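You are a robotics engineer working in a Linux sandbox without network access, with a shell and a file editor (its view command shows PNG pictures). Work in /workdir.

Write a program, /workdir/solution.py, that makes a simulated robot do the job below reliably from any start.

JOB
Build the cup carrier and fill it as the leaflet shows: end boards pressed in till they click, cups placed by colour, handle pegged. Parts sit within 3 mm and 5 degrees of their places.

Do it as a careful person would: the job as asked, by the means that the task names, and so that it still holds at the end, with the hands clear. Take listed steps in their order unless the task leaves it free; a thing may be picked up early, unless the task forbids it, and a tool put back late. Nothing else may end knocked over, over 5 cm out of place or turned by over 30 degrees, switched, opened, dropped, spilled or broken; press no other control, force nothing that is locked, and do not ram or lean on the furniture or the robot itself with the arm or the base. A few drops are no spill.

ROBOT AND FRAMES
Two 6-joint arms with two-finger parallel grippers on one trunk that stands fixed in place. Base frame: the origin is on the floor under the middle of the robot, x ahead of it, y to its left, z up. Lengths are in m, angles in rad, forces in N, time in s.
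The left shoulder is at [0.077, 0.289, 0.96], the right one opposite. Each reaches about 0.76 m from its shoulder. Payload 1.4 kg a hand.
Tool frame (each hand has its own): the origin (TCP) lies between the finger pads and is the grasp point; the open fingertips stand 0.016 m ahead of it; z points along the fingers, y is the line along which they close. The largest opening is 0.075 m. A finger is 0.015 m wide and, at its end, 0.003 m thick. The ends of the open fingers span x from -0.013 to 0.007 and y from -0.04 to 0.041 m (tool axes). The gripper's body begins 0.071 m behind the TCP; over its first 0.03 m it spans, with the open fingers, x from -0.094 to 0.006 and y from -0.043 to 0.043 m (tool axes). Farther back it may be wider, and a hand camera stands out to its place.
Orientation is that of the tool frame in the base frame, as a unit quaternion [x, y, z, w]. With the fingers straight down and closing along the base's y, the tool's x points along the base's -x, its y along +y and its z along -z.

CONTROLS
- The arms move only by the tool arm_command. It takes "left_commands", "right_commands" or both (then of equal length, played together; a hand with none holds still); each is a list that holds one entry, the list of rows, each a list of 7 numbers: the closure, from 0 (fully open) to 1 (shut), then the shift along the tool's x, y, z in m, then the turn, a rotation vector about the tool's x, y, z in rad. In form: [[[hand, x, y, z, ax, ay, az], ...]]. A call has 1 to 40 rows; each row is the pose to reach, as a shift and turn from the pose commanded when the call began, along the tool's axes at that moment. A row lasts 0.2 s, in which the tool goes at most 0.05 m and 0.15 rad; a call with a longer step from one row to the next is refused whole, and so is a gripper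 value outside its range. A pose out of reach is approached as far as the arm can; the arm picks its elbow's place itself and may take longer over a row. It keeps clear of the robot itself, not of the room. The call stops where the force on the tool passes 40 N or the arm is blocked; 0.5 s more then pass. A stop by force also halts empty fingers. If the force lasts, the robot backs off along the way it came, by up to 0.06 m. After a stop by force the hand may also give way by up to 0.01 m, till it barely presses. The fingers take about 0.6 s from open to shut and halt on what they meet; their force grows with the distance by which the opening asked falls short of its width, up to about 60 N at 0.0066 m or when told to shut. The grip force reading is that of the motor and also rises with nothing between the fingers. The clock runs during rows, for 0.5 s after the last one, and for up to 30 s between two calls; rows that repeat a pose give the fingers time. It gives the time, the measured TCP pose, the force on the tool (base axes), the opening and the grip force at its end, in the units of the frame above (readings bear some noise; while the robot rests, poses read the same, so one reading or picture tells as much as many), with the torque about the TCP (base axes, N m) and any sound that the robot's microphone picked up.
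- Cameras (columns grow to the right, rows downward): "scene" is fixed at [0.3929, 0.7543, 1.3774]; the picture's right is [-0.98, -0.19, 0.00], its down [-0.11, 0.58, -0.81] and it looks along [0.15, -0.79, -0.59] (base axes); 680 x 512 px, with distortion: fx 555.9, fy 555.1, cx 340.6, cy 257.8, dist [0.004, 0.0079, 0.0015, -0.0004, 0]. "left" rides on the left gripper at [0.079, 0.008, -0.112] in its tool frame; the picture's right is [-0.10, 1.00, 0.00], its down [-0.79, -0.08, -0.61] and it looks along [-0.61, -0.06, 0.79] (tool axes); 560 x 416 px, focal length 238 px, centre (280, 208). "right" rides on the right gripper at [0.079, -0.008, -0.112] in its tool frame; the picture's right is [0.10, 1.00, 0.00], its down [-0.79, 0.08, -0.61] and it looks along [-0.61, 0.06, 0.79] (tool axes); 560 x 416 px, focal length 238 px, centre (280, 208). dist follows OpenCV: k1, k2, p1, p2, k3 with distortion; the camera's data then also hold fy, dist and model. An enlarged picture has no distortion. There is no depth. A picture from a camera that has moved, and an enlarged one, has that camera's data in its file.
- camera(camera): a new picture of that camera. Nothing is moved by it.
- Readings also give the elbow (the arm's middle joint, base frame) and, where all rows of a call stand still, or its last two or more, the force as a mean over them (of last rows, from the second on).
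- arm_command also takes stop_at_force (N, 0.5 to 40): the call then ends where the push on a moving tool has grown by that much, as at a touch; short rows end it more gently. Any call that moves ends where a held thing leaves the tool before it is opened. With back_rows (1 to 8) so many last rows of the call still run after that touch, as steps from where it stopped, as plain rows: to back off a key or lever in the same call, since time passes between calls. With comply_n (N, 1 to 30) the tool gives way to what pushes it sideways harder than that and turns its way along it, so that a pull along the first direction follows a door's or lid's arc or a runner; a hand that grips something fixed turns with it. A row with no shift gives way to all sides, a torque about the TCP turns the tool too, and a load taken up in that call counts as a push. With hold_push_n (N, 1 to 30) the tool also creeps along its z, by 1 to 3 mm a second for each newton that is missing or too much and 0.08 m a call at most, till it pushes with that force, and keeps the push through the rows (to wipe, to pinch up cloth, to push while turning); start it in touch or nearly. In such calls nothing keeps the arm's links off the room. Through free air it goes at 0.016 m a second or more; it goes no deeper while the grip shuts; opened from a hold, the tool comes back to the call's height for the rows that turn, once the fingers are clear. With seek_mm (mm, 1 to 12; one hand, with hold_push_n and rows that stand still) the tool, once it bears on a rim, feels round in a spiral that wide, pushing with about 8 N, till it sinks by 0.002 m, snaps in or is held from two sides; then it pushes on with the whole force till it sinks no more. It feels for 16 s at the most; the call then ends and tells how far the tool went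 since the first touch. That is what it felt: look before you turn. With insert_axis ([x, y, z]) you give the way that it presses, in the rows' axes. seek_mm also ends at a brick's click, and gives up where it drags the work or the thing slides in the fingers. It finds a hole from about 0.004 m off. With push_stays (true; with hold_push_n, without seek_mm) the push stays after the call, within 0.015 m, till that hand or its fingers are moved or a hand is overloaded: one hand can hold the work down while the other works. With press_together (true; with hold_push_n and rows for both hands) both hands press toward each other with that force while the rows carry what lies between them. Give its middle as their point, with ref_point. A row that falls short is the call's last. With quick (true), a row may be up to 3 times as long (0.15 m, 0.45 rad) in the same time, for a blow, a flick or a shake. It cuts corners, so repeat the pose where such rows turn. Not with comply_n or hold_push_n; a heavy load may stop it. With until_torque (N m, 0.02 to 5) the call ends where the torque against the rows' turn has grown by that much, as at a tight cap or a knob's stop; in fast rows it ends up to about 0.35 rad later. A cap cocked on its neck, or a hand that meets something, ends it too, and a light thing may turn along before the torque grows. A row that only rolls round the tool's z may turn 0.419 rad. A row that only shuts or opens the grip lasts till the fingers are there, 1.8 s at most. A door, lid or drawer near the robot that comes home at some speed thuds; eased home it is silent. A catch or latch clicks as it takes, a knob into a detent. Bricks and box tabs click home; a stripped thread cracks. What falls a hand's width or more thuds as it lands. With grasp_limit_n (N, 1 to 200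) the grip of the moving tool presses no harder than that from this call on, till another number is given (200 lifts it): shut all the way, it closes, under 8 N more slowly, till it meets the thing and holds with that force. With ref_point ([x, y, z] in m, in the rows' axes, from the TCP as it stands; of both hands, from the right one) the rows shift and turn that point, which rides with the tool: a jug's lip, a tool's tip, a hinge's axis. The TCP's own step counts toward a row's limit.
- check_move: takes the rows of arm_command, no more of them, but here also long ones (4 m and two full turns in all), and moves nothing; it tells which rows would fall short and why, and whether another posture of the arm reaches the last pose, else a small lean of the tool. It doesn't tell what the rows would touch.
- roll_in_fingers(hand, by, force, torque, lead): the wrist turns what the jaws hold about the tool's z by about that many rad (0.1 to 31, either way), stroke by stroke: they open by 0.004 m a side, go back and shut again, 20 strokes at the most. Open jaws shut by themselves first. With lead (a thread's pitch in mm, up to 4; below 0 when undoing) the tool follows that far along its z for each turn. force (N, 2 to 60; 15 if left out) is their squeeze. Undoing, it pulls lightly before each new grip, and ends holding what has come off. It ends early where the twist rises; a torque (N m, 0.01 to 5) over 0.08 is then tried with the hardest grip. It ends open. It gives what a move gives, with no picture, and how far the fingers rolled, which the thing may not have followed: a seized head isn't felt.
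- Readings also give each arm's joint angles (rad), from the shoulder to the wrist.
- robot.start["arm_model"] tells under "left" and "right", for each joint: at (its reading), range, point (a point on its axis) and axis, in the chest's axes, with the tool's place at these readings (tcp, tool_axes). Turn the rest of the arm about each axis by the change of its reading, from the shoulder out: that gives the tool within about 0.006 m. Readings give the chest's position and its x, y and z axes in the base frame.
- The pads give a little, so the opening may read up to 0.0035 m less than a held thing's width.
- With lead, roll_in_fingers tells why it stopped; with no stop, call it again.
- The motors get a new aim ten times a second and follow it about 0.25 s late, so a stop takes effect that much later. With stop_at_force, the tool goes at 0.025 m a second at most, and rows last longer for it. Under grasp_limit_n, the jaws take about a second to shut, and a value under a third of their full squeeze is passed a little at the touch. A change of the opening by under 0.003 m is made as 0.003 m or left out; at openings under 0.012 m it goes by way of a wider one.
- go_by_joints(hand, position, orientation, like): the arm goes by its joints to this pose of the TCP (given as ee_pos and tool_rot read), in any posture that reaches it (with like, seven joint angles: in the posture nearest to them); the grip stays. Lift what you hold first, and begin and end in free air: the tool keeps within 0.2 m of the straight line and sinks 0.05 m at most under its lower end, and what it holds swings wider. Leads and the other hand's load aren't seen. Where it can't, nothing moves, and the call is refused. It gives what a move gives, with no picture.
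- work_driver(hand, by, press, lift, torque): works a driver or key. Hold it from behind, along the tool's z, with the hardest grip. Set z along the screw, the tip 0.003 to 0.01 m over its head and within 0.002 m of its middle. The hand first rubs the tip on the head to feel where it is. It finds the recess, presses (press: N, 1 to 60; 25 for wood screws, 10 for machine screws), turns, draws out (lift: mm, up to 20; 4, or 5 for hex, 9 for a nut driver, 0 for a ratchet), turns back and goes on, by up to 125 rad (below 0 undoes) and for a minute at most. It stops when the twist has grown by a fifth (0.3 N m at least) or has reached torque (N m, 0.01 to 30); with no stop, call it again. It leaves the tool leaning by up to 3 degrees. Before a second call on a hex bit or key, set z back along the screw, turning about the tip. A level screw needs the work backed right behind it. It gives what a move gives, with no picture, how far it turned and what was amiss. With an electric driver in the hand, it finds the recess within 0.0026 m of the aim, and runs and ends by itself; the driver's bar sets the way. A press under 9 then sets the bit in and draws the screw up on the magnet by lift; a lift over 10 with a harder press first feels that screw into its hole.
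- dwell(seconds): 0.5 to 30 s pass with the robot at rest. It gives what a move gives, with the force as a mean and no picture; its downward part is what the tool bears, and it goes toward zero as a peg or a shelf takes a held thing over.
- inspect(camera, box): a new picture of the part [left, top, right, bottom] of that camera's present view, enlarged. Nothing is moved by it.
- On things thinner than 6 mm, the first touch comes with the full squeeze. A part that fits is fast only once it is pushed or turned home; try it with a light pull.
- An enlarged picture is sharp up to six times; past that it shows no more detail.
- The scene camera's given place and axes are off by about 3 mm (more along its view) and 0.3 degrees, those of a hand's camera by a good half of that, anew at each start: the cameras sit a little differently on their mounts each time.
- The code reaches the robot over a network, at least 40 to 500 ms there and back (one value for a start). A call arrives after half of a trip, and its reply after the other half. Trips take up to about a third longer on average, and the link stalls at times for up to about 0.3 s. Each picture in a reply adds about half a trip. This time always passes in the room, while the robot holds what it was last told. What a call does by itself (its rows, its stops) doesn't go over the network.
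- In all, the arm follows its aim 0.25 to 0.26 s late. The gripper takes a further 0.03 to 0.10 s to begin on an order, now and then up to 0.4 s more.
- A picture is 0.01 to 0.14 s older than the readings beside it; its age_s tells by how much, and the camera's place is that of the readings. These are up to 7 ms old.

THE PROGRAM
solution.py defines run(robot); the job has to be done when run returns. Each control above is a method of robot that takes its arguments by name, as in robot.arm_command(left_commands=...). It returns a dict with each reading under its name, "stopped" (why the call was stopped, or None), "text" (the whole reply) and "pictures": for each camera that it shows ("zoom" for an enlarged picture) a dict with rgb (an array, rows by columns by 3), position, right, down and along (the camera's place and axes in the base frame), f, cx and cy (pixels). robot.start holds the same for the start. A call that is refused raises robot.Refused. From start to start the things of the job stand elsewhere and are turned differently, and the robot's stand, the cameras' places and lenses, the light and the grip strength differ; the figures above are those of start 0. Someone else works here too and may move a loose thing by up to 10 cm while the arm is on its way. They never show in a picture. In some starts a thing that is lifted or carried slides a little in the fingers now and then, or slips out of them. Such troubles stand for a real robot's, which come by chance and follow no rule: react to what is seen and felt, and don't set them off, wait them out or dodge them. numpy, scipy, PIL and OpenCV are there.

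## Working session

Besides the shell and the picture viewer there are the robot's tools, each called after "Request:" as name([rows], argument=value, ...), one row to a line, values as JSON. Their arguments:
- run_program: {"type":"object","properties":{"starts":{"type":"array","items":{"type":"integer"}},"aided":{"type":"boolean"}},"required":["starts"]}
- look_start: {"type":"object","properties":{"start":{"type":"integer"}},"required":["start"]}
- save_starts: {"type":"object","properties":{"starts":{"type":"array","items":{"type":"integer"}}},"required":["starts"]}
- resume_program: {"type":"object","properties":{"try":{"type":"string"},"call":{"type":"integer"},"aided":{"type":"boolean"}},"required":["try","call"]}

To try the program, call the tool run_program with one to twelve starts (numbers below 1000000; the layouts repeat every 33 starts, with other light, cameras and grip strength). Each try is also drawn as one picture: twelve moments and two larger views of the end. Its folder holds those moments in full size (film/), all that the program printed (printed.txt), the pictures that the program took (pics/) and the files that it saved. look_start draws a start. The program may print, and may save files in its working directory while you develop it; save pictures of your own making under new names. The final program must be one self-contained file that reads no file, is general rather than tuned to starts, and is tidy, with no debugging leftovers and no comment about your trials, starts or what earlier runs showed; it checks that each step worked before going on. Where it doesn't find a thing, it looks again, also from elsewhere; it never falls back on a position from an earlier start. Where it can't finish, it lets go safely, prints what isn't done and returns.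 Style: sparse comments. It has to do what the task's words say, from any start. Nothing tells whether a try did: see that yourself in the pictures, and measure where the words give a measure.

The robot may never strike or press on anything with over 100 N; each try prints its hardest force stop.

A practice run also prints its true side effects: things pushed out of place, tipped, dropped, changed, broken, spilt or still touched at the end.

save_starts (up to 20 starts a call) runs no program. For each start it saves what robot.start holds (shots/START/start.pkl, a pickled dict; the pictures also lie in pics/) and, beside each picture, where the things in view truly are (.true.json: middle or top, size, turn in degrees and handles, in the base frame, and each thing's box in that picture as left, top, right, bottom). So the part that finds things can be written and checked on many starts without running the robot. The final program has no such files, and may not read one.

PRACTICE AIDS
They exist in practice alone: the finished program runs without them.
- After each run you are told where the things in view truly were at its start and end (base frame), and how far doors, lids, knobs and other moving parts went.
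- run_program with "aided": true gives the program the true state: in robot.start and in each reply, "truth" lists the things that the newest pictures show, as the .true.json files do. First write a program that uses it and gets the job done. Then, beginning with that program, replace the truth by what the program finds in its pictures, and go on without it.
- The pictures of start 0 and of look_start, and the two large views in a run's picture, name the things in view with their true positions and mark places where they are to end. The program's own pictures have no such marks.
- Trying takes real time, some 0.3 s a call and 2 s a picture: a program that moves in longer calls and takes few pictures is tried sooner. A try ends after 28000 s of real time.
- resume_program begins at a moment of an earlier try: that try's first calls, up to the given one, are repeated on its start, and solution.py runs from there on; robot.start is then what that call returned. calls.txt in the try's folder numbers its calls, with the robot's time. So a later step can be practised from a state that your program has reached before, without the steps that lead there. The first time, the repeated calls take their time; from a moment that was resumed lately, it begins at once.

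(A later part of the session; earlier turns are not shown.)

Request:
run_program(starts=[169,176,181,182,183,184,187,188,189,191,193,196], aided=true)

```text
start 169: the program ran to its end; ended at 1860 s after 949 calls; force stops 0; side effects: none; picture: runs/047_start169/film.png
truly, at the start (base frame, m): carrier base middle [0.519, -0.022, 0.737], turned -100.0 degrees; long slat middle [0.571, 0.231, 0.761], turned -8.0 degrees; long slat middle [0.566, 0.195, 0.761], turned -8.0 degrees; long slat middle [0.561, 0.16, 0.761], turned -8.0 degrees; cross slat middle [0.581, 0.302, 0.757], turned -98.0 degrees; cross slat middle [0.576, 0.267, 0.757], turned -98.0 degrees; tall tea cup middle [0.377, -0.341, 0.766], turned 107.0 degrees; tall tea cup middle [0.386, -0.225, 0.766], turned 175.0 degrees; tall tea cup middle [0.353, -0.435, 0.766], turned -164.0 degrees; tall tea cup middle [0.561, -0.216, 0.766], turned 10.0 degrees; tall tea cup middle [0.481, -0.212, 0.766], turned 6.0 degrees; tall tea cup middle [0.536, -0.32, 0.766], turned 159.0 degrees; handle bar middle [0.693, -0.349, 0.738], turned -90.0 degrees; handle peg middle [0.44, -0.509, 0.737], turned -133.0 degrees; handle peg middle [0.487, -0.434, 0.761], turned -3.0 degrees; end board middle [0.59, 0.374, 0.805], turned -98.0 degrees
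truly, at the end (base frame, m): carrier base middle [0.409, 0.005, 0.737], turned -99.0 degrees; long slat middle [0.348, 0.014, 0.761], turned -99.0 degrees; long slat middle [0.409, 0.005, 0.761], turned -99.0 degrees; long slat middle [0.47, -0.005, 0.761], turned -99.0 degrees; cross slat middle [0.404, -0.026, 0.765], turned -99.0 degrees; cross slat middle [0.414, 0.035, 0.765], turned -99.0 degrees; tall tea cup middle [0.388, 0.072, 0.78], turned -173.0 degrees; tall tea cup middle [0.43, -0.06, 0.78], turned -120.0 degrees; tall tea cup middle [0.378, 0.011, 0.78], turned -68.0 degrees; tall tea cup middle [0.44, 0.0, 0.78], turned 46.0 degrees; tall tea cup middle [0.369, -0.052, 0.78], turned 116.0 degrees; tall tea cup middle [0.45, 0.062, 0.78], turned -92.0 degrees; handle bar middle [0.408, 0.005, 0.857], turned 81.0 degrees; handle peg middle [0.426, 0.11, 0.866], turned -37.0 degrees; handle peg middle [0.391, -0.101, 0.866], turned 92.0 degrees; end board middle [0.394, -0.087, 0.806], turned -99.0 degrees
the handle bar is not where it was
the peg was missed
the peg was missed
the peg is not where it was
the peg slid in the fingers
the carrier is built, filled and pegged

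start 176: the program ran to its end; ended at 1729 s after 900 calls; force stops 0; side effects: none; picture: runs/047_start176/film.png
truly, at the start (base frame, m): carrier base middle [0.517, -0.059, 0.737], turned 180.0 degrees; long slat middle [0.533, 0.206, 0.761], turned -29.0 degrees; long slat middle [0.515, 0.175, 0.761], turned -29.0 degrees; long slat middle [0.498, 0.143, 0.761], turned -29.0 degrees; cross slat middle [0.568, 0.269, 0.757], turned -119.0 degrees; cross slat middle [0.55, 0.238, 0.757], turned -119.0 degrees; tall tea cup middle [0.286, -0.206, 0.766], turned -104.0 degrees; tall tea cup middle [0.467, -0.351, 0.766], turned -34.0 degrees; tall tea cup middle [0.336, -0.304, 0.766], turned 147.0 degrees; tall tea cup middle [0.529, -0.202, 0.766], turned -158.0 degrees; tall tea cup middle [0.437, -0.193, 0.766], turned 138.0 degrees; tall tea cup middle [0.558, -0.312, 0.766], turned 140.0 degrees; handle bar middle [0.644, -0.288, 0.738], turned -82.0 degrees; handle peg middle [0.45, -0.294, 0.737], turned 93.0 degrees; handle peg middle [0.562, -0.394, 0.737], turned -142.0 degrees; end board middle [0.602, 0.332, 0.805], turned -119.0 degrees
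truly, at the end (base frame, m): carrier base middle [0.395, 0.003, 0.737], turned 105.0 degrees; long slat middle [0.395, 0.003, 0.761], turned -75.0 degrees; long slat middle [0.335, -0.013, 0.761], turned -75.0 degrees; long slat middle [0.455, 0.019, 0.761], turned -75.0 degrees; cross slat middle [0.403, -0.027, 0.765], turned -75.0 degrees; cross slat middle [0.387, 0.033, 0.765], turned -75.0 degrees; tall tea cup middle [0.442, -0.048, 0.78], turned -30.0 degrees; tall tea cup middle [0.35, 0.055, 0.78], turned 40.0 degrees; tall tea cup middle [0.426, 0.011, 0.78], turned -153.0 degrees; tall tea cup middle [0.365, -0.004, 0.78], turned -84.0 degrees; tall tea cup middle [0.409, 0.07, 0.78], turned 79.0 degrees; tall tea cup middle [0.382, -0.064, 0.78], turned -88.0 degrees; handle bar middle [0.395, 0.002, 0.857], turned -75.0 degrees; handle peg middle [0.367, 0.106, 0.866], turned 165.0 degrees; handle peg middle [0.424, -0.1, 0.866], turned -163.0 degrees; end board middle [0.371, 0.093, 0.806], turned -75.0 degrees
the carrier is built, filled and pegged

start 181: the program ran to its end; ended at 1739 s after 1078 calls; force stops 0; side effects: none; picture: runs/047_start181/film.png
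truly, at the start (base frame, m): carrier base middle [0.468, -0.023, 0.737], turned 38.0 degrees; long slat middle [0.541, 0.246, 0.761], turned -26.0 degrees; long slat middle [0.525, 0.213, 0.761], turned -26.0 degrees; long slat middle [0.51, 0.181, 0.761], turned -26.0 degrees; cross slat middle [0.573, 0.31, 0.757], turned -116.0 degrees; cross slat middle [0.557, 0.278, 0.757], turned -116.0 degrees; tall tea cup middle [0.349, -0.199, 0.766], turned 83.0 degrees; tall tea cup middle [0.5, -0.35, 0.766], turned 6.0 degrees; tall tea cup middle [0.421, -0.276, 0.766], turned 17.0 degrees; tall tea cup middle [0.685, -0.069, 0.766], turned -170.0 degrees; tall tea cup middle [0.517, -0.214, 0.766], turned 6.0 degrees; tall tea cup middle [0.6, -0.263, 0.766], turned 42.0 degrees; handle bar middle [0.675, -0.261, 0.738], turned -83.0 degrees; handle peg middle [0.396, -0.433, 0.761], turned -33.0 degrees; handle peg middle [0.555, -0.41, 0.737], turned 2.0 degrees; end board middle [0.604, 0.375, 0.805], turned -116.0 degrees
truly, at the end (base frame, m): carrier base middle [0.448, -0.063, 0.737], turned 52.0 degrees; long slat middle [0.497, -0.101, 0.761], turned -128.0 degrees; long slat middle [0.448, -0.063, 0.761], turned -128.0 degrees; long slat middle [0.399, -0.025, 0.761], turned 52.0 degrees; cross slat middle [0.429, -0.087, 0.765], turned -128.0 degrees; cross slat middle [0.467, -0.038, 0.765], turned -128.0 degrees; tall tea cup middle [0.462, 0.006, 0.78], turned 74.0 degrees; tall tea cup middle [0.434, -0.13, 0.78], turned 59.0 degrees; tall tea cup middle [0.424, -0.045, 0.78], turned 55.0 degrees; tall tea cup middle [0.472, -0.082, 0.78], turned -119.0 degrees; tall tea cup middle [0.387, -0.095, 0.78], turned 77.0 degrees; tall tea cup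 middle [0.512, -0.032, 0.78], turned 123.0 degrees; handle bar middle [0.449, -0.062, 0.857], turned -128.0 degrees; handle peg middle [0.383, -0.147, 0.866], turned 37.0 degrees; handle peg middle [0.514, 0.023, 0.866], turned 161.0 degrees; end board middle [0.391, -0.137, 0.806], turned -128.0 degrees
the white cup slipped out of the right hand
the carrier is built, filled and pegged

start 182: the program ran to its end; ended at 1574 s after 940 calls; force stops 0; side effects: none; picture: runs/047_start182/film.png
truly, at the start (base frame, m): carrier base middle [0.464, -0.009, 0.737], turned 162.0 degrees; long slat middle [0.398, 0.274, 0.761], turned -22.0 degrees; long slat middle [0.385, 0.241, 0.761], turned -22.0 degrees; long slat middle [0.372, 0.207, 0.761], turned -22.0 degrees; cross slat middle [0.424, 0.341, 0.757], turned -112.0 degrees; cross slat middle [0.411, 0.308, 0.757], turned -112.0 degrees; tall tea cup middle [0.346, -0.175, 0.766], turned 151.0 degrees; tall tea cup middle [0.375, -0.305, 0.766], turned -76.0 degrees; tall tea cup middle [0.267, -0.345, 0.766], turned 53.0 degrees; tall tea cup middle [0.626, -0.171, 0.766], turned -1.0 degrees; tall tea cup middle [0.462, -0.219, 0.766], turned 23.0 degrees; tall tea cup middle [0.561, -0.369, 0.766], turned -109.0 degrees; handle bar middle [0.656, -0.384, 0.738], turned -93.0 degrees; handle peg middle [0.356, -0.47, 0.737], turned 51.0 degrees; handle peg middle [0.453, -0.467, 0.737], turned 142.0 degrees; end board middle [0.451, 0.408, 0.805], turned -112.0 degrees
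truly, at the end (base frame, m): carrier base middle [0.372, 0.045, 0.737], turned 73.0 degrees; long slat middle [0.371, 0.045, 0.761], turned -107.0 degrees; long slat middle [0.312, 0.063, 0.761], turned -107.0 degrees; long slat middle [0.431, 0.027, 0.761], turned -107.0 degrees; cross slat middle [0.362, 0.015, 0.765], turned -107.0 degrees; cross slat middle [0.38, 0.075, 0.765], turned -107.0 degrees; tall tea cup middle [0.385, -0.022, 0.78], turned 178.0 degrees; tall tea cup middle [0.36, 0.114, 0.78], turned -34.0 degrees; tall tea cup middle [0.342, 0.054, 0.78], turned 166.0 degrees; tall tea cup middle [0.402, 0.035, 0.78], turned 12.0 degrees; tall tea cup middle [0.325, -0.005, 0.78], turned 99.0 degrees; tall tea cup middle [0.419, 0.096, 0.78], turned 4.0 degrees; handle bar middle [0.372, 0.046, 0.857], turned 73.0 degrees; handle peg middle [0.341, -0.057, 0.866], turned 169.0 degrees; handle peg middle [0.403, 0.148, 0.866], turned 108.0 degrees; end board middle [0.399, 0.134, 0.806], turned 73.0 degrees
the blue cup is not where it was
the carrier is built, filled and pegged

start 183: the program ran to its end; ended at 1656 s after 921 calls; force stops 0; side effects: none; picture: runs/047_start183/film.png
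truly, at the start (base frame, m): carrier base middle [0.424, 0.07, 0.737], turned -71.0 degrees; long slat middle [0.376, 0.337, 0.761], turned 15.0 degrees; long slat middle [0.385, 0.303, 0.761], turned 15.0 degrees; long slat middle [0.395, 0.268, 0.761], turned 15.0 degrees; cross slat middle [0.357, 0.407, 0.757], turned -75.0 degrees; cross slat middle [0.367, 0.372, 0.757], turned -75.0 degrees; tall tea cup middle [0.302, -0.178, 0.766], turned -51.0 degrees; tall tea cup middle [0.399, -0.261, 0.766], turned 74.0 degrees; tall tea cup middle [0.299, -0.274, 0.766], turned -177.0 degrees; tall tea cup middle [0.535, -0.172, 0.766], turned 26.0 degrees; tall tea cup middle [0.45, -0.146, 0.766], turned 74.0 degrees; tall tea cup middle [0.546, -0.264, 0.766], turned 179.0 degrees; handle bar middle [0.599, -0.099, 0.738], turned 87.0 degrees; handle peg middle [0.337, -0.377, 0.737], turned 132.0 degrees; handle peg middle [0.533, -0.365, 0.737], turned 41.0 degrees; end board middle [0.339, 0.476, 0.805], turned -75.0 degrees
truly, at the end (base frame, m): carrier base middle [0.407, -0.023, 0.737], turned -68.0 degrees; long slat middle [0.35, -0.046, 0.761], turned -68.0 degrees; long slat middle [0.408, -0.023, 0.761], turned -68.0 degrees; long slat middle [0.465, 0.0, 0.761], turned -68.0 degrees; cross slat middle [0.42, -0.052, 0.765], turned -68.0 degrees; cross slat middle [0.396, 0.005, 0.765], turned -68.0 degrees; tall tea cup middle [0.356, 0.023, 0.78], turned -147.0 degrees; tall tea cup middle [0.459, -0.068, 0.78], turned 54.0 degrees; tall tea cup middle [0.437, -0.011, 0.78], turned 140.0 degrees; tall tea cup middle [0.381, -0.035, 0.78], turned -41.0 degrees; tall tea cup middle [0.412, 0.046, 0.78], turned -25.0 degrees; tall tea cup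 middle [0.403, -0.092, 0.78], turned 159.0 degrees; handle bar middle [0.407, -0.023, 0.857], turned 112.0 degrees; handle peg middle [0.367, 0.076, 0.866], turned 43.0 degrees; handle peg middle [0.447, -0.122, 0.866], turned 176.0 degrees; end board middle [0.372, 0.063, 0.806], turned 112.0 degrees
the white cup is not where it was
the carrier is built, filled and pegged

start 184: the program ran to its end; ended at 1727 s after 952 calls; force stops 0; side effects: none; picture: runs/047_start184/film.png
truly, at the start (base frame, m): carrier base middle [0.494, 0.006, 0.737], turned 5.0 degrees; long slat middle [0.503, 0.303, 0.761], turned 19.0 degrees; long slat middle [0.515, 0.269, 0.761], turned 19.0 degrees; long slat middle [0.527, 0.236, 0.761], turned 19.0 degrees; cross slat middle [0.479, 0.371, 0.757], turned -71.0 degrees; cross slat middle [0.491, 0.337, 0.757], turned -71.0 degrees; tall tea cup middle [0.359, -0.134, 0.766], turned -131.0 degrees; tall tea cup middle [0.43, -0.258, 0.766], turned -174.0 degrees; tall tea cup middle [0.368, -0.326, 0.766], turned 177.0 degrees; tall tea cup middle [0.617, -0.127, 0.766], turned -111.0 degrees; tall tea cup middle [0.504, -0.187, 0.766], turned 82.0 degrees; tall tea cup middle [0.602, -0.295, 0.766], turned -168.0 degrees; handle bar middle [0.67, 0.045, 0.738], turned -78.0 degrees; handle peg middle [0.387, -0.397, 0.737], turned 80.0 degrees; handle peg middle [0.459, -0.442, 0.737], turned 74.0 degrees; end board middle [0.455, 0.439, 0.805], turned -71.0 degrees
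truly, at the end (base frame, m): carrier base middle [0.537, -0.085, 0.737], turned 144.0 degrees; long slat middle [0.501, -0.134, 0.761], turned 144.0 degrees; long slat middle [0.574, -0.034, 0.761], turned 144.0 degrees; long slat middle [0.537, -0.084, 0.761], turned 144.0 degrees; cross slat middle [0.512, -0.066, 0.765], turned 144.0 degrees; cross slat middle [0.563, -0.102, 0.765], turned 144.0 degrees; tall tea cup middle [0.605, -0.096, 0.78], turned -121.0 degrees; tall tea cup middle [0.47, -0.074, 0.78], turned 117.0 degrees; tall tea cup middle [0.519, -0.11, 0.78], turned 154.0 degrees; tall tea cup middle [0.555, -0.059, 0.78], turned -120.0 degrees; tall tea cup middle [0.506, -0.024, 0.78], turned 43.0 degrees; tall tea cup middle [0.569, -0.146, 0.78], turned -180.0 degrees; handle bar middle [0.537, -0.085, 0.857], turned -36.0 degrees; handle peg middle [0.451, -0.022, 0.866], turned 58.0 degrees; handle peg middle [0.624, -0.148, 0.866], turned 147.0 degrees; end board middle [0.612, -0.14, 0.806], turned 144.0 degrees
the long slat slipped out of the left hand
the long slat slid in the fingers
the green cup slipped out of the left hand
the handle bar slipped out of the left hand
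the carrier is built, filled and pegged

start 187: the program ran to its end; ended at 1455 s after 871 calls; force stops 0; side effects: none; picture: runs/047_start187/film.png
truly, at the start (base frame, m): carrier base middle [0.44, 0.031, 0.737], turned -74.0 degrees; long slat middle [0.451, 0.301, 0.761], turned 13.0 degrees; long slat middle [0.459, 0.266, 0.761], turned 13.0 degrees; long slat middle [0.467, 0.231, 0.761], turned 13.0 degrees; cross slat middle [0.435, 0.371, 0.757], turned -77.0 degrees; cross slat middle [0.443, 0.336, 0.757], turned -77.0 degrees; tall tea cup middle [0.396, -0.233, 0.766], turned 111.0 degrees; tall tea cup middle [0.482, -0.24, 0.766], turned -21.0 degrees; tall tea cup middle [0.367, -0.346, 0.766], turned 45.0 degrees; tall tea cup middle [0.582, -0.207, 0.766], turned -29.0 degrees; tall tea cup middle [0.501, -0.143, 0.766], turned 2.0 degrees; tall tea cup middle [0.691, -0.256, 0.766], turned 115.0 degrees; handle bar middle [0.64, 0.063, 0.738], turned -96.0 degrees; handle peg middle [0.434, -0.425, 0.737], turned 62.0 degrees; handle peg middle [0.552, -0.383, 0.737], turned 178.0 degrees; end board middle [0.418, 0.441, 0.805], turned -77.0 degrees
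truly, at the end (base frame, m): carrier base middle [0.424, 0.018, 0.737], turned -88.0 degrees; long slat middle [0.362, 0.015, 0.761], turned -88.0 degrees; long slat middle [0.424, 0.017, 0.761], turned -88.0 degrees; long slat middle [0.486, 0.02, 0.761], turned -88.0 degrees; cross slat middle [0.425, -0.013, 0.765], turned -88.0 degrees; cross slat middle [0.422, 0.049, 0.765], turned -88.0 degrees; tall tea cup middle [0.457, -0.043, 0.78], turned 173.0 degrees; tall tea cup middle [0.392, 0.079, 0.78], turned 55.0 degrees; tall tea cup middle [0.393, 0.018, 0.78], turned 122.0 degrees; tall tea cup middle [0.455, 0.018, 0.78], turned 4.0 degrees; tall tea cup middle [0.397, -0.046, 0.78], turned -86.0 degrees; tall tea cup middle [0.453, 0.079, 0.78], turned -136.0 degrees; handle bar middle [0.423, 0.017, 0.857], turned -88.0 degrees; handle peg middle [0.427, -0.089, 0.866], turned -177.0 degrees; handle peg middle [0.419, 0.124, 0.866], turned 21.0 degrees; end board middle [0.42, 0.111, 0.806], turned -88.0 degrees
the long slat does not go in
the carrier is built, filled and pegged

start 188: the program ran to its end; ended at 1881 s after 904 calls; force stops 0; side effects: none; picture: runs/047_start188/film.png
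truly, at the start (base frame, m): carrier base middle [0.476, 0.038, 0.737], turned -2.0 degrees; long slat middle [0.459, 0.317, 0.761], turned 5.0 degrees; long slat middle [0.462, 0.281, 0.761], turned 5.0 degrees; long slat middle [0.465, 0.245, 0.761], turned 5.0 degrees; cross slat middle [0.453, 0.389, 0.757], turned -85.0 degrees; cross slat middle [0.456, 0.353, 0.757], turned -85.0 degrees; tall tea cup middle [0.343, -0.149, 0.766], turned 138.0 degrees; tall tea cup middle [0.458, -0.24, 0.766], turned 8.0 degrees; tall tea cup middle [0.35, -0.23, 0.766], turned 92.0 degrees; tall tea cup middle [0.543, -0.182, 0.766], turned -129.0 degrees; tall tea cup middle [0.449, -0.147, 0.766], turned 91.0 degrees; tall tea cup middle [0.607, -0.309, 0.766], turned 172.0 degrees; handle bar middle [0.624, -0.057, 0.738], turned 88.0 degrees; handle peg middle [0.328, -0.433, 0.737], turned 101.0 degrees; handle peg middle [0.579, -0.422, 0.737], turned 81.0 degrees; end board middle [0.447, 0.461, 0.805], turned -85.0 degrees
truly, at the end (base frame, m): carrier base middle [0.421, 0.032, 0.737], turned -121.0 degrees; long slat middle [0.475, 0.0, 0.761], turned -121.0 degrees; long slat middle [0.368, 0.064, 0.761], turned -121.0 degrees; long slat middle [0.421, 0.031, 0.761], turned -121.0 degrees; cross slat middle [0.405, 0.005, 0.765], turned -121.0 degrees; cross slat middle [0.438, 0.058, 0.765], turned -121.0 degrees; tall tea cup middle [0.427, 0.1, 0.78], turned -134.0 degrees; tall tea cup middle [0.416, -0.037, 0.78], turned 53.0 degrees; tall tea cup middle [0.394, 0.046, 0.78], turned -179.0 degrees; tall tea cup middle [0.448, 0.015, 0.78], turned -70.0 degrees; tall tea cup middle [0.362, -0.005, 0.78], turned 155.0 degrees; tall tea cup middle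 [0.479, 0.07, 0.78], turned -88.0 degrees; handle bar middle [0.423, 0.033, 0.857], turned 59.0 degrees; handle peg middle [0.368, -0.059, 0.866], turned 150.0 degrees; handle peg middle [0.477, 0.125, 0.866], turned 152.0 degrees; end board middle [0.373, -0.048, 0.806], turned -121.0 degrees
the carrier is built, filled and pegged

start 189: the program ran to its end; ended at 1415 s after 814 calls; force stops 0; side effects: none; picture: runs/047_start189/film.png
truly, at the start (base frame, m): carrier base middle [0.547, 0.041, 0.737], turned 105.0 degrees; long slat middle [0.446, 0.297, 0.761], turned 17.0 degrees; long slat middle [0.457, 0.262, 0.761], turned 17.0 degrees; long slat middle [0.467, 0.228, 0.761], turned 17.0 degrees; cross slat middle [0.425, 0.366, 0.757], turned -73.0 degrees; cross slat middle [0.436, 0.331, 0.757], turned -73.0 degrees; tall tea cup middle [0.348, -0.139, 0.766], turned 178.0 degrees; tall tea cup middle [0.463, -0.325, 0.766], turned 41.0 degrees; tall tea cup middle [0.366, -0.334, 0.766], turned -26.0 degrees; tall tea cup middle [0.557, -0.181, 0.766], turned -84.0 degrees; tall tea cup middle [0.424, -0.229, 0.766], turned -82.0 degrees; tall tea cup middle [0.636, -0.175, 0.766], turned 11.0 degrees; handle bar middle [0.692, -0.188, 0.738], turned -88.0 degrees; handle peg middle [0.383, -0.482, 0.737], turned 141.0 degrees; handle peg middle [0.586, -0.404, 0.761], turned -126.0 degrees; end board middle [0.404, 0.435, 0.805], turned -73.0 degrees
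truly, at the end (base frame, m): carrier base middle [0.415, 0.018, 0.737], turned 75.0 degrees; long slat middle [0.355, 0.033, 0.761], turned -105.0 degrees; long slat middle [0.415, 0.018, 0.761], turned -105.0 degrees; long slat middle [0.475, 0.002, 0.761], turned -105.0 degrees; cross slat middle [0.407, -0.012, 0.765], turned -105.0 degrees; cross slat middle [0.423, 0.048, 0.765], turned -104.0 degrees; tall tea cup middle [0.43, -0.05, 0.78], turned -148.0 degrees; tall tea cup middle [0.401, 0.087, 0.78], turned 86.0 degrees; tall tea cup middle [0.385, 0.026, 0.78], turned 34.0 degrees; tall tea cup middle [0.446, 0.009, 0.78], turned -71.0 degrees; tall tea cup middle [0.37, -0.033, 0.78], turned 7.0 degrees; tall tea cup middle [0.46, 0.071, 0.78], turned 102.0 degrees; handle bar middle [0.416, 0.019, 0.857], turned -104.0 degrees; handle peg middle [0.442, 0.123, 0.866], turned 163.0 degrees; handle peg middle [0.389, -0.085, 0.866], turned -35.0 degrees; end board middle [0.439, 0.108, 0.806], turned -104.0 degrees
the green cup is not where it was
the peg slipped out of the right hand
the carrier is built, filled and pegged

start 191: the program ran to its end; ended at 1712 s after 965 calls; force stops 0; side effects: none; picture: runs/047_start191/film.png
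truly, at the start (base frame, m): carrier base middle [0.469, -0.042, 0.737], turned 152.0 degrees; long slat middle [0.553, 0.232, 0.761], turned 16.0 degrees; long slat middle [0.563, 0.197, 0.761], turned 16.0 degrees; long slat middle [0.572, 0.163, 0.761], turned 16.0 degrees; cross slat middle [0.533, 0.301, 0.757], turned -74.0 degrees; cross slat middle [0.543, 0.266, 0.757], turned -74.0 degrees; tall tea cup middle [0.395, -0.247, 0.766], turned -171.0 degrees; tall tea cup middle [0.489, -0.292, 0.766], turned -3.0 degrees; tall tea cup middle [0.371, -0.326, 0.766], turned 6.0 degrees; tall tea cup middle [0.582, -0.219, 0.766], turned 44.0 degrees; tall tea cup middle [0.477, -0.216, 0.766], turned -149.0 degrees; tall tea cup middle [0.572, -0.38, 0.766], turned -140.0 degrees; handle bar middle [0.653, -0.338, 0.738], turned 88.0 degrees; handle peg middle [0.469, -0.424, 0.737], turned 108.0 degrees; handle peg middle [0.573, -0.312, 0.737], turned -85.0 degrees; end board middle [0.513, 0.37, 0.805], turned -74.0 degrees
truly, at the end (base frame, m): carrier base middle [0.416, -0.023, 0.737], turned 93.0 degrees; long slat middle [0.477, -0.021, 0.761], turned -88.0 degrees; long slat middle [0.353, -0.026, 0.761], turned -88.0 degrees; long slat middle [0.415, -0.023, 0.761], turned -88.0 degrees; cross slat middle [0.417, -0.054, 0.765], turned -88.0 degrees; cross slat middle [0.414, 0.008, 0.765], turned -88.0 degrees; tall tea cup middle [0.449, -0.083, 0.78], turned -141.0 degrees; tall tea cup middle [0.382, 0.039, 0.78], turned 61.0 degrees; tall tea cup middle [0.385, -0.023, 0.78], turned 143.0 degrees; tall tea cup middle [0.448, -0.02, 0.78], turned 91.0 degrees; tall tea cup middle [0.388, -0.086, 0.78], turned -118.0 degrees; tall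 tea cup middle [0.444, 0.041, 0.78], turned -20.0 degrees; handle bar middle [0.415, -0.022, 0.857], turned 93.0 degrees; handle peg middle [0.411, 0.085, 0.866], turned -97.0 degrees; handle peg middle [0.421, -0.129, 0.866], turned -179.0 degrees; end board middle [0.412, 0.07, 0.806], turned -88.0 degrees
the white cup slipped out of the right hand
the carrier is built, filled and pegged

start 193: the program ran to its end; ended at 1738 s after 958 calls; force stops 0; side effects: none; picture: runs/047_start193/film.png
truly, at the start (base frame, m): carrier base middle [0.396, 0.052, 0.737], turned -171.0 degrees; long slat middle [0.306, 0.287, 0.761], turned -18.0 degrees; long slat middle [0.295, 0.253, 0.761], turned -18.0 degrees; long slat middle [0.284, 0.219, 0.761], turned -18.0 degrees; cross slat middle [0.329, 0.356, 0.757], turned -108.0 degrees; cross slat middle [0.317, 0.322, 0.757], turned -108.0 degrees; tall tea cup middle [0.245, -0.209, 0.766], turned 155.0 degrees; tall tea cup middle [0.313, -0.296, 0.766], turned -16.0 degrees; tall tea cup middle [0.217, -0.331, 0.766], turned 60.0 degrees; tall tea cup middle [0.469, -0.235, 0.766], turned 28.0 degrees; tall tea cup middle [0.353, -0.221, 0.766], turned -18.0 degrees; tall tea cup middle [0.522, -0.332, 0.766], turned -60.0 degrees; handle bar middle [0.349, -0.104, 0.738], turned -169.0 degrees; handle peg middle [0.331, -0.471, 0.737], turned 72.0 degrees; handle peg middle [0.449, -0.332, 0.737], turned -27.0 degrees; end board middle [0.351, 0.424, 0.805], turned -108.0 degrees
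truly, at the end (base frame, m): carrier base middle [0.381, 0.081, 0.737], turned -113.0 degrees; long slat middle [0.439, 0.057, 0.761], turned -113.0 degrees; long slat middle [0.382, 0.081, 0.761], turned 67.0 degrees; long slat middle [0.324, 0.104, 0.761], turned 67.0 degrees; cross slat middle [0.369, 0.052, 0.765], turned -113.0 degrees; cross slat middle [0.393, 0.109, 0.765], turned -112.0 degrees; tall tea cup middle [0.377, 0.15, 0.78], turned -65.0 degrees; tall tea cup middle [0.387, 0.013, 0.78], turned 22.0 degrees; tall tea cup middle [0.411, 0.068, 0.78], turned 98.0 degrees; tall tea cup middle [0.353, 0.093, 0.78], turned 81.0 degrees; tall tea cup middle [0.329, 0.037, 0.78], turned 145.0 degrees; tall tea cup middle [0.433, 0.127, 0.78], turned 27.0 degrees; handle bar middle [0.382, 0.081, 0.857], turned -113.0 degrees; handle peg middle [0.341, -0.017, 0.866], turned 157.0 degrees; handle peg middle [0.423, 0.18, 0.866], turned 125.0 degrees; end board middle [0.345, -0.005, 0.806], turned 68.0 degrees
the blue cup slipped out of the right hand
the left arm was stopped: joint 4 at its end (1 is at the shoulder)
the carrier is built, filled and pegged

start 196: the program ran to its end; ended at 1278 s after 554 calls; force stops 0; side effects: cc cup green1 is still touched; picture: runs/047_start196/film.png
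truly, at the start (base frame, m): carrier base middle [0.47, 0.044, 0.737], turned 13.0 degrees; long slat middle [0.526, 0.281, 0.761], turned -6.0 degrees; long slat middle [0.522, 0.246, 0.761], turned -6.0 degrees; long slat middle [0.518, 0.21, 0.761], turned -6.0 degrees; cross slat middle [0.535, 0.353, 0.757], turned -96.0 degrees; cross slat middle [0.531, 0.317, 0.757], turned -96.0 degrees; tall tea cup middle [0.347, -0.148, 0.766], turned 157.0 degrees; tall tea cup middle [0.362, -0.245, 0.766], turned 37.0 degrees; tall tea cup middle [0.333, -0.344, 0.766], turned 66.0 degrees; tall tea cup middle [0.572, -0.147, 0.766], turned 145.0 degrees; tall tea cup middle [0.454, -0.156, 0.766], turned -8.0 degrees; tall tea cup middle [0.505, -0.268, 0.766], turned -153.0 degrees; handle bar middle [0.595, -0.321, 0.738], turned -92.0 degrees; handle peg middle [0.377, -0.472, 0.737], turned 123.0 degrees; handle peg middle [0.452, -0.464, 0.737], turned -113.0 degrees; end board middle [0.543, 0.424, 0.805], turned -96.0 degrees
truly, at the end (base frame, m): carrier base middle [0.386, 0.036, 0.737], turned -78.0 degrees; long slat middle [0.386, 0.036, 0.761], turned -78.0 degrees; long slat middle [0.325, 0.022, 0.761], turned -78.0 degrees; long slat middle [0.447, 0.049, 0.761], turned -78.0 degrees; cross slat middle [0.393, 0.006, 0.765], turned -77.0 degrees; cross slat middle [0.379, 0.066, 0.765], turned -77.0 degrees; tall tea cup middle [0.161, -0.564, 0.023], turned 170.0 degrees; tall tea cup middle [0.267, -0.474, 0.971], turned 4.0 degrees; tall tea cup middle [0.333, -0.344, 0.766], turned 66.0 degrees; tall tea cup middle [0.572, -0.147, 0.766], turned 145.0 degrees; tall tea cup middle [0.445, -0.107, 0.759], turned 0.0 degrees; tall tea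 cup middle [0.37, -0.033, 0.78], turned -46.0 degrees; handle bar middle [0.584, -0.32, 0.738], turned -98.0 degrees; handle peg middle [0.377, -0.472, 0.737], turned 123.0 degrees; handle peg middle [0.452, -0.464, 0.737], turned -113.0 degrees; end board middle [0.366, 0.127, 0.806], turned -77.0 degrees
the long slat slipped out of the left hand
the green cup was missed
the right hand was held up on its way
the green cup was missed
the right hand was held up on its way
the blue cup is not where it was
giving up: the blue cup was not found
not put in: green cup, blue cup, white cup, white cup, handle bar, peg, peg
```

View /workdir/runs/047_start196/film.png

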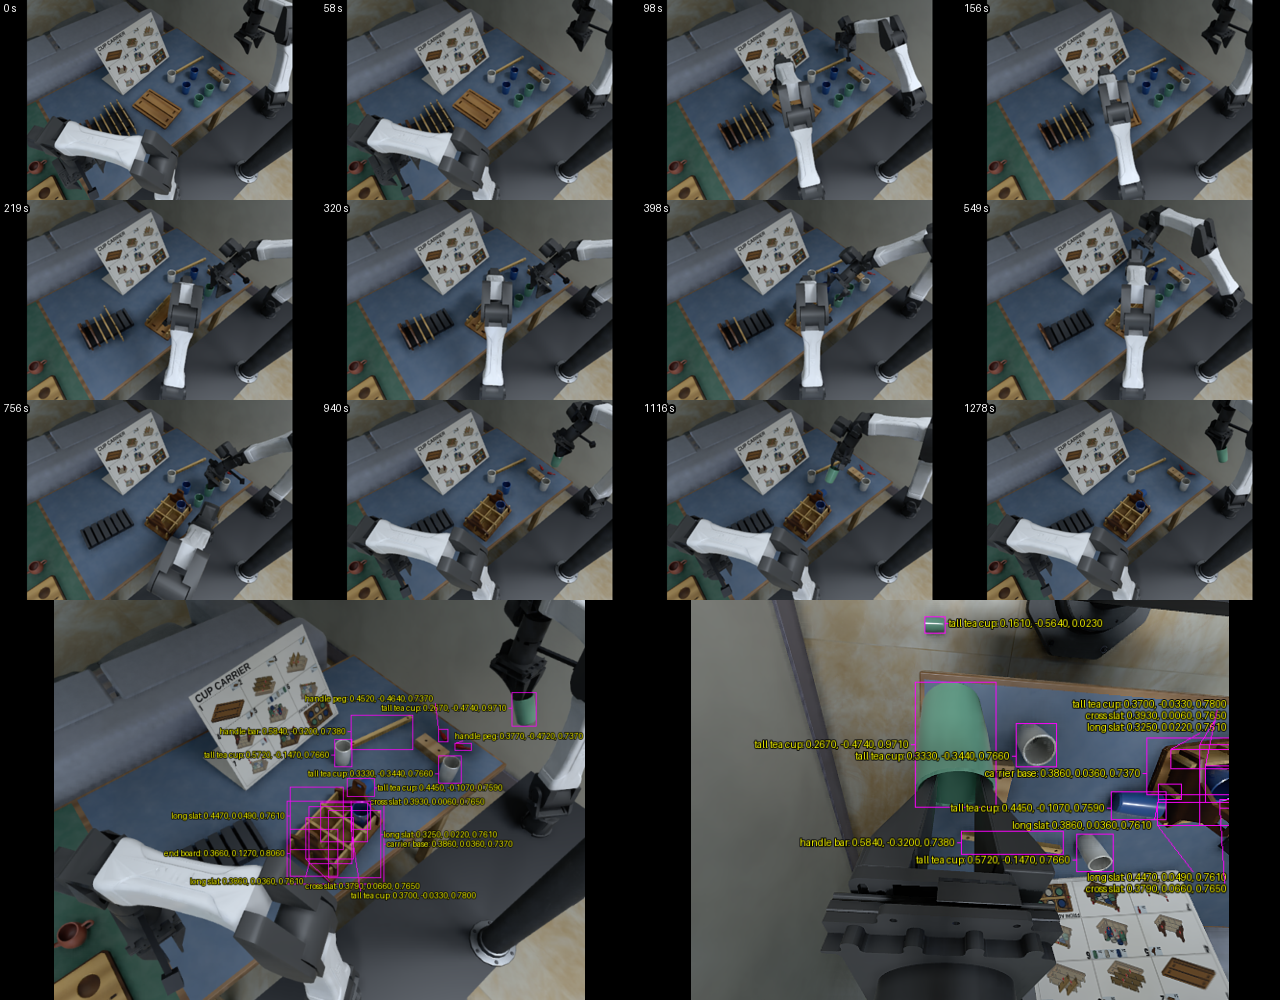

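```bash
cd /workdir/runs; n=$(grep -n "SITS end board" 047_start196/log.txt | tail -1 | cut -d: -f1); tail -n +$n 047_start196/log.txt | cut -c1-230 | head -120
```

```text
365 646s SITS end board 0.0012199494877403658
365 646s checkpoint
365 646s drag 46.0 46.0 None
365 646s PLAN blue cup right True 2.9 [ -2.2   0.   72.    0.  180.    0. ] 0.03 0.013832268025247285 [ 0.8014  0.6754  1.5588  0.8208  1.5262 -1.027 ]
366 662s travel right [0, 1, 0]
368 670s look [1.6] [0.83] 4 [-1.1  0.8  0.2 -0.2 -0.2 -0. ] [1.22, 1.22, 1.21] 0.77 [0.77]
370 672s look [3.4] [0.78] 1 [ 0.7  0.4  1.3 -0.  -0.3 -0. ] [1.16, 1.16, 1.16] 0.76 [0.76]
372 675s at [ 2.5  0.5  2.2  0.2  0.4 -0.2]
373 678s shut 0.0471 [ 1.9  0.4  2.8  0.1  0.3 -0.2]
374 680s travel left [1, 2, 0]
376 686s travel right [1, 2, 4]
379 698s watch 1.9 347 [ 0.1952 -0.1903 -0.1253]
379 698s travel left [5, 2, 2]
384 715s look [2.3, 2.1] [0.75, 0.81] 26 [ 1.6  0.7  1.5  0.3  0.5 -0.2] [3.8 0.1 2.  0.1 0.8 0.3] [1.02, 1.09, 1.09] 0.63 [0.66, 0.58]
384 715s      seen [ 6.9 -2.9 88.8 -0.5  0.2  0.1] [-0.2  0.1 -0.9] [-0.6 -0.6 -3.2  0.1 -0.1  0. ]
387 719s look [2.6, 2.5] [0.76, 0.81] 17 [ 0.6 -1.4 -1.5 -0.1 -0.2  0.1] [-0.5 -0.5  0.3 -0.1  0.1  0. ] [1.12, 1.12, 1.12] 0.67 [0.69, 0.64]
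387 719s      seen [ 2.8  0.1 48.   0.4 -1.4 -0.2] [-0.4 -0.3 -0.6] [-1.1 -0.5 -2.4 -0.  -0.7  0. ]
388 722s      again [ 1.3  0.2 46.8  0.1 -0.4  0.1] [ 0.5 -1.3  0. ]
389 724s      in [ 0.8  0.2 32.9  0.2 -0.5  0. ] [ 0.5  0.8 -0.3]
392 726s look [2.9, 3.2] [0.73, 0.81] 18 [-1.  -0.   0.5 -0.5 -0.2  0.1] [-0.  -0.1 -0.2  0.  -0.  -0. ] [1.11, 1.11, 1.11] 0.68 [0.69, 0.67]
392 726s      seen [ 0.6  1.1  4.2  0.7 -0.3 -0.3] [0.  0.  0.1] [-0.6 -0.5 -3.  -0.1 -0.5  0. ]
393 728s      again [ 0.7  0.7  0.3  0.1 -0.1 -0. ] [ 0.2 -0.1  0.5]
394 729s      again [-0.1  0.1  0.4  0.1 -0.2 -0.1] [-0.5  0.  -1.1]
396 729s look [2.9, 3.3] [0.74, 0.81] 15 [-0.7  0.5  0.5 -0.   0.   0. ] [-0.3  0.3  0.   0.  -0.  -0. ] [1.11, 1.12, 1.11] 0.69 [0.69, 0.7]
396 729s      seen [ 0.8  0.7 -0.2  0.1 -0.2 -0. ] [-0.5  0.  -1.1] [-0.7 -0.6 -3.  -0.1 -0.5 -0. ]
397 731s      again [ 0.3  0.6 -0.4  0.1 -0.1 -0.2] [ 0.2  0.9 -1.5]
399 731s look [2.9, 3.3] [0.73, 0.81] 17 [-0.1  0.1 -0.2 -0.1 -0.1 -0.1] [-0.1  0.1 -0.   0.  -0.   0. ] [1.11, 1.11, 1.11] 0.68 [0.67, 0.69]
399 731s      seen [ 0.6  0.6 -0.2  0.1 -0.2 -0. ] [ 0.2  0.9 -1.5] [-0.7 -0.5 -3.  -0.1 -0.5  0. ]
404 737s look [3.5, 3.3] [0.77, 0.8] 22 [ 0.3 -0.9 -1.3  0.6  0.1 -0. ] [-0.2  0.2 -0.1 -0.  -0.1 -0. ] [1.14, 1.14, 1.14] 0.72 [0.75, 0.68]
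404 737s      seen [ 0.5  0.1 -0.2  0.   0.  -0. ] [ 0.6  0.  -1. ] [0. 0. 0. 0. 0. 0.]
404 737s SITS blue cup 0.0006042434304422477
404 737s checkpoint
404 737s PLAN green cup right True 4.4 [ -4.5   0.   72.9   0.  146.    0. ] 0.02731762730339833 0.010298965299761273 [ 0.9052  0.5441  1.8461  0.1091  1.3302 -0.3284]
405 748s travel right [2, 2, 0]
408 756s look [1.6] [0.8] 6 [ 2.   1.3  2.2 -0.2 -0.3  0.1] [1.17, 1.2, 1.2] 0.8 [0.8]
410 757s look [2.5] [0.8] 1 [ 0.6 -0.   0.5  0.   0.3 -0. ] [1.19, 1.19, 1.19] 0.8 [0.8]
411 760s at [ 0.4 -0.9 -2.   0.3  0.2  0.2]
412 762s shut 0.048 [ 1.7 -0.8 -1.3 -0.1  0.   0.2]
413 765s travel left [0, 1, 0]
414 771s travel right [1, 2, 5]
417 783s watch 2.2 1031 [ 0.264  -0.0612 -0.1288]
417 783s travel left [5, 2, 5]
422 801s look [1.8, 2.1] [0.74, 0.75] 21 [ 3.8  0.1  0.   0.3  0.6 -0.3] [ 1.9  1.8 -0.  -0.1 -0.3  0.1] [0.89, 1.1, 1.11] 0.73 [0.67, 0.84]
422 801s      seen [-11.6  -2.   84.6   0.1   0.5   0.4] [0.  0.5 0.5] [-1.8 -0.7  2.3  0.  -0.3  0. ]
425 805s look [1.9, 2.6] [0.72, 0.74] 15 [-1.9 -1.3 -1.5  0.1  0.  -0.1] [ 0.8 -0.6 -0.2 -0.  -0.1  0. ] [0.98, 1.05, 1.05] 0.66 [0.59, 0.77]
425 805s      seen [-0.8 -1.2 47.2  0.2  0.4  0. ] [-0.6  0.  -0.6] [-1.5 -0.7  2.1 -0.1  0.1  0.1]
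426 807s      again [-1.7  0.6 44.6  0.   0.4  0.1] [ 1.2  1.1 -1.6]
427 808s      again [-1.4 -0.  46.1  0.   0.2  0.1] [ 0.2  0.7 -2.1]
428 810s      in [-1.1 -0.3 31.8  0.1 -0.1  0. ] [-0.4 -0.1 -0.5]
431 812s look [2.4, 3.3] [0.73, 0.72] 20 [-0.2 -0.3 -0.2 -0.1  0.2  0.1] [ 0.4  0.1 -0.  -0.1  0.1  0. ] [1.06, 1.06, 1.06] 0.68 [0.67, 0.72]
431 812s      seen [-0.5  0.7  4.8  0.2  0.1  0.1] [-0.3  0.2 -0.2] [-1.3 -0.7  1.7 -0.1  0.1  0.1]
432 814s      again [0.3 0.  1.4 0.2 0.  0.1] [-0.2 -0.5  1.1]
434 814s look [2.4, 3.4] [0.73, 0.71] 19 [-0.1  0.2 -0.2  0.  -0.1 -0. ] [ 0.1  0.1  0.1  0.  -0.   0. ] [1.05, 1.05, 1.05] 0.67 [0.66, 0.7]
434 814s      seen [0.6 0.4 1.5 0.2 0.  0.1] [-0.2 -0.5  1.1] [-1.4 -0.7  1.9 -0.2  0.2  0.1]
439 820s look [2.4, 3.4] [0.73, 0.72] 16 [-1.2  0.8 -0.4 -0.  -0.3 -0.1] [-0.  -0.1  0.5  0.   0.1  0.1] [1.1, 1.1, 1.1] 0.75 [0.71, 0.82]
439 820s      seen [ 1.4  1.1  0.2 -0.3 -0.1 -0. ] [-0.5 -0.3 -0.7] [0. 0. 0. 0. 0. 0.]
439 820s SITS green cup 0.001936512032457048
442 826s at [-17.8   0.2  -7.8  -0.1  -2.6  -0.4]
443 830s shut 0.0 [-10.4   1.1  -2.4   0.1  -2.1  -0.3]
446 840s UPSET the green cup was missed
446 840s checkpoint
446 840s PLAN green cup right True 6.3 [ -3.2   0.   73.    0.  168.    0. ] 0.03 0.004744704482983368 [ 0.6552  0.7757  1.3668  0.7481  1.3981 -0.6324]
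447 852s travel right [1, 2, 1]
451 865s UPSET the right hand was held up on its way
451 865s checkpoint
451 865s PLAN green cup right True 6.3 [ -3.2   0.   73.    0.  168.    0. ] 0.03 0.004744704482983644 [ 0.6557  0.7734  1.3711  0.7471  1.4017 -0.6347]
452 872s travel right [0, 1, 0]
454 873s look [1.9] [0.65] 25 [-2.2 -3.4 -0.5  0.  -0.2  0. ] [0.44, 0.45, 0.79, 0.78] 0.29 [0.29]
456 876s look [3.0] [0.47] 5 [ 1.8  0.4 -0.1  0.1  0.1 -0.1] [0.5, 0.62, 0.59, 0.61] 0.28 [0.28]
457 878s    reply right heard: thud, thud, thud
457 878s at [ -2.6  -1.7 -16.9   0.5   0.2  -0.3]
458 881s shut 0.0 [-0.7 -2.3  0.9  0.4 -0.3 -0.5]
461 893s UPSET the green cup was missed
461 893s checkpoint
461 893s travel left [2, 2, 0]
463 901s travel right [0, 1, 0]
465 906s again green cup 1 0.0 [ 0.3457 -0.1487  0.766 ]
465 906s travel right [0, 1, 0]
467 913s again green cup 2 0.23 [ 0.4201 -0.2024  0.766 ]
467 913s travel right [0, 1, 0]
470 923s again green cup 3 0.22 [ 0.4308 -0.1157  0.766 ]
470 923s fallen [29.  28.2 27.8 27.6 27.4 27.3 27.2 27.1 26.9 26.8]
470 923s combed 0.23 [ 442.  -105.4  787.9   50.2  -20.8  -18. ]
470 923s travel right [0, 1, 0]
473 933s again green cup 4 0.15 [ 0.4273 -0.1452  0.766 ]
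473 933s travel right [0, 1, 0]
476 940s again green cup 5 0.16 [ 0.4609 -0.1029  0.766 ]
476 940s fallen [54.3 53.7 53.4 53.3 53.1 53.  52.9 52.7 52.6 52.2]
476 940s combed 0.19 [ 431.3 -157.9  785.2  -80.    12.1  -33.2]
476 940s travel right [0, 1, 0]
479 954s again green cup 6 0.18 [0.5461 0.4519 0.766 ]
479 954s travel left [0, 1, 0]
482 961s again green cup 7 0.18 [0.5461 0.4519 0.766 ]
482 961s fallen [31.9 30.6 29.9 29.1 28.6 28.4 28.  27.8 27.4 27. ]
482 961s combed 0.09 [ 453.5 -106.8  757.1   75.4   -0.3  -52.9]
482 961s travel right [0, 1, 0]
485 975s again green cup 8 0.22 [0.5573 0.4784 0.766 ]
485 975s travel left [0, 1, 0]
488 982s again green cup 9 0.4 [0.8012 0.5243 0.766 ]
488 982s fallen [13.2 11.3 10.7 10.2  9.8  9.5  9.2  8.9  8.6  8.5]
488 982s combed 0.14 [ 463.  -187.3  750.7  -91.6   40.7   54.7]
488 982s travel right [0, 1, 0]
491 999s again green cup 10 0.4 [0.8012 0.5243 0.766 ]
491 999s travel left [0, 1, 0]
493 1006s again green cup 11 0.39 [0.802  0.5242 0.766 ]
493 1006s fallen [12.  10.4  9.5  8.8  8.4  8.1  8.   7.9  7.8  7.4]
493 1006s combed 0.08 [ 416.7 -121.2  749.8   98.9   13.    90.3]
493 1006s travel left [0, 1, 0]
496 1026s again green cup 12 0.43 [0.8063 0.5288 0.766 ]
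496 1026s travel left [0, 1, 0]
499 1032s again green cup 13 0.42 [0.7969 0.5208 0.766 ]
499 1032s fallen [8.8 7.  5.7 5.1 4.3 3.7 2.9 2.6 2.2 1.7]
499 1032s combed 0.16 [ 452.9 -190.8  755.4  -83.5   63.1   71.9]
499 1032s travel left [0, 1, 0]
502 1055s again green cup 14 0.42 [0.7969 0.5208 0.766 ]
502 1055s travel left [0, 1, 0]
504 1060s again green cup 15 0.46 [0.8004 0.5235 0.766 ]
504 1060s PLAN blue cup right True 7.0 [ -4.5   0.   72.9   0.  146.    0. ] 0.03 0.0051899575001456005 [ 0.7621  0.9486  1.086   0.8364  0.963  -1.2527]
505 1069s travel right [0, 1, 0]
507 1077s UPSET the right hand was held up on its way
```

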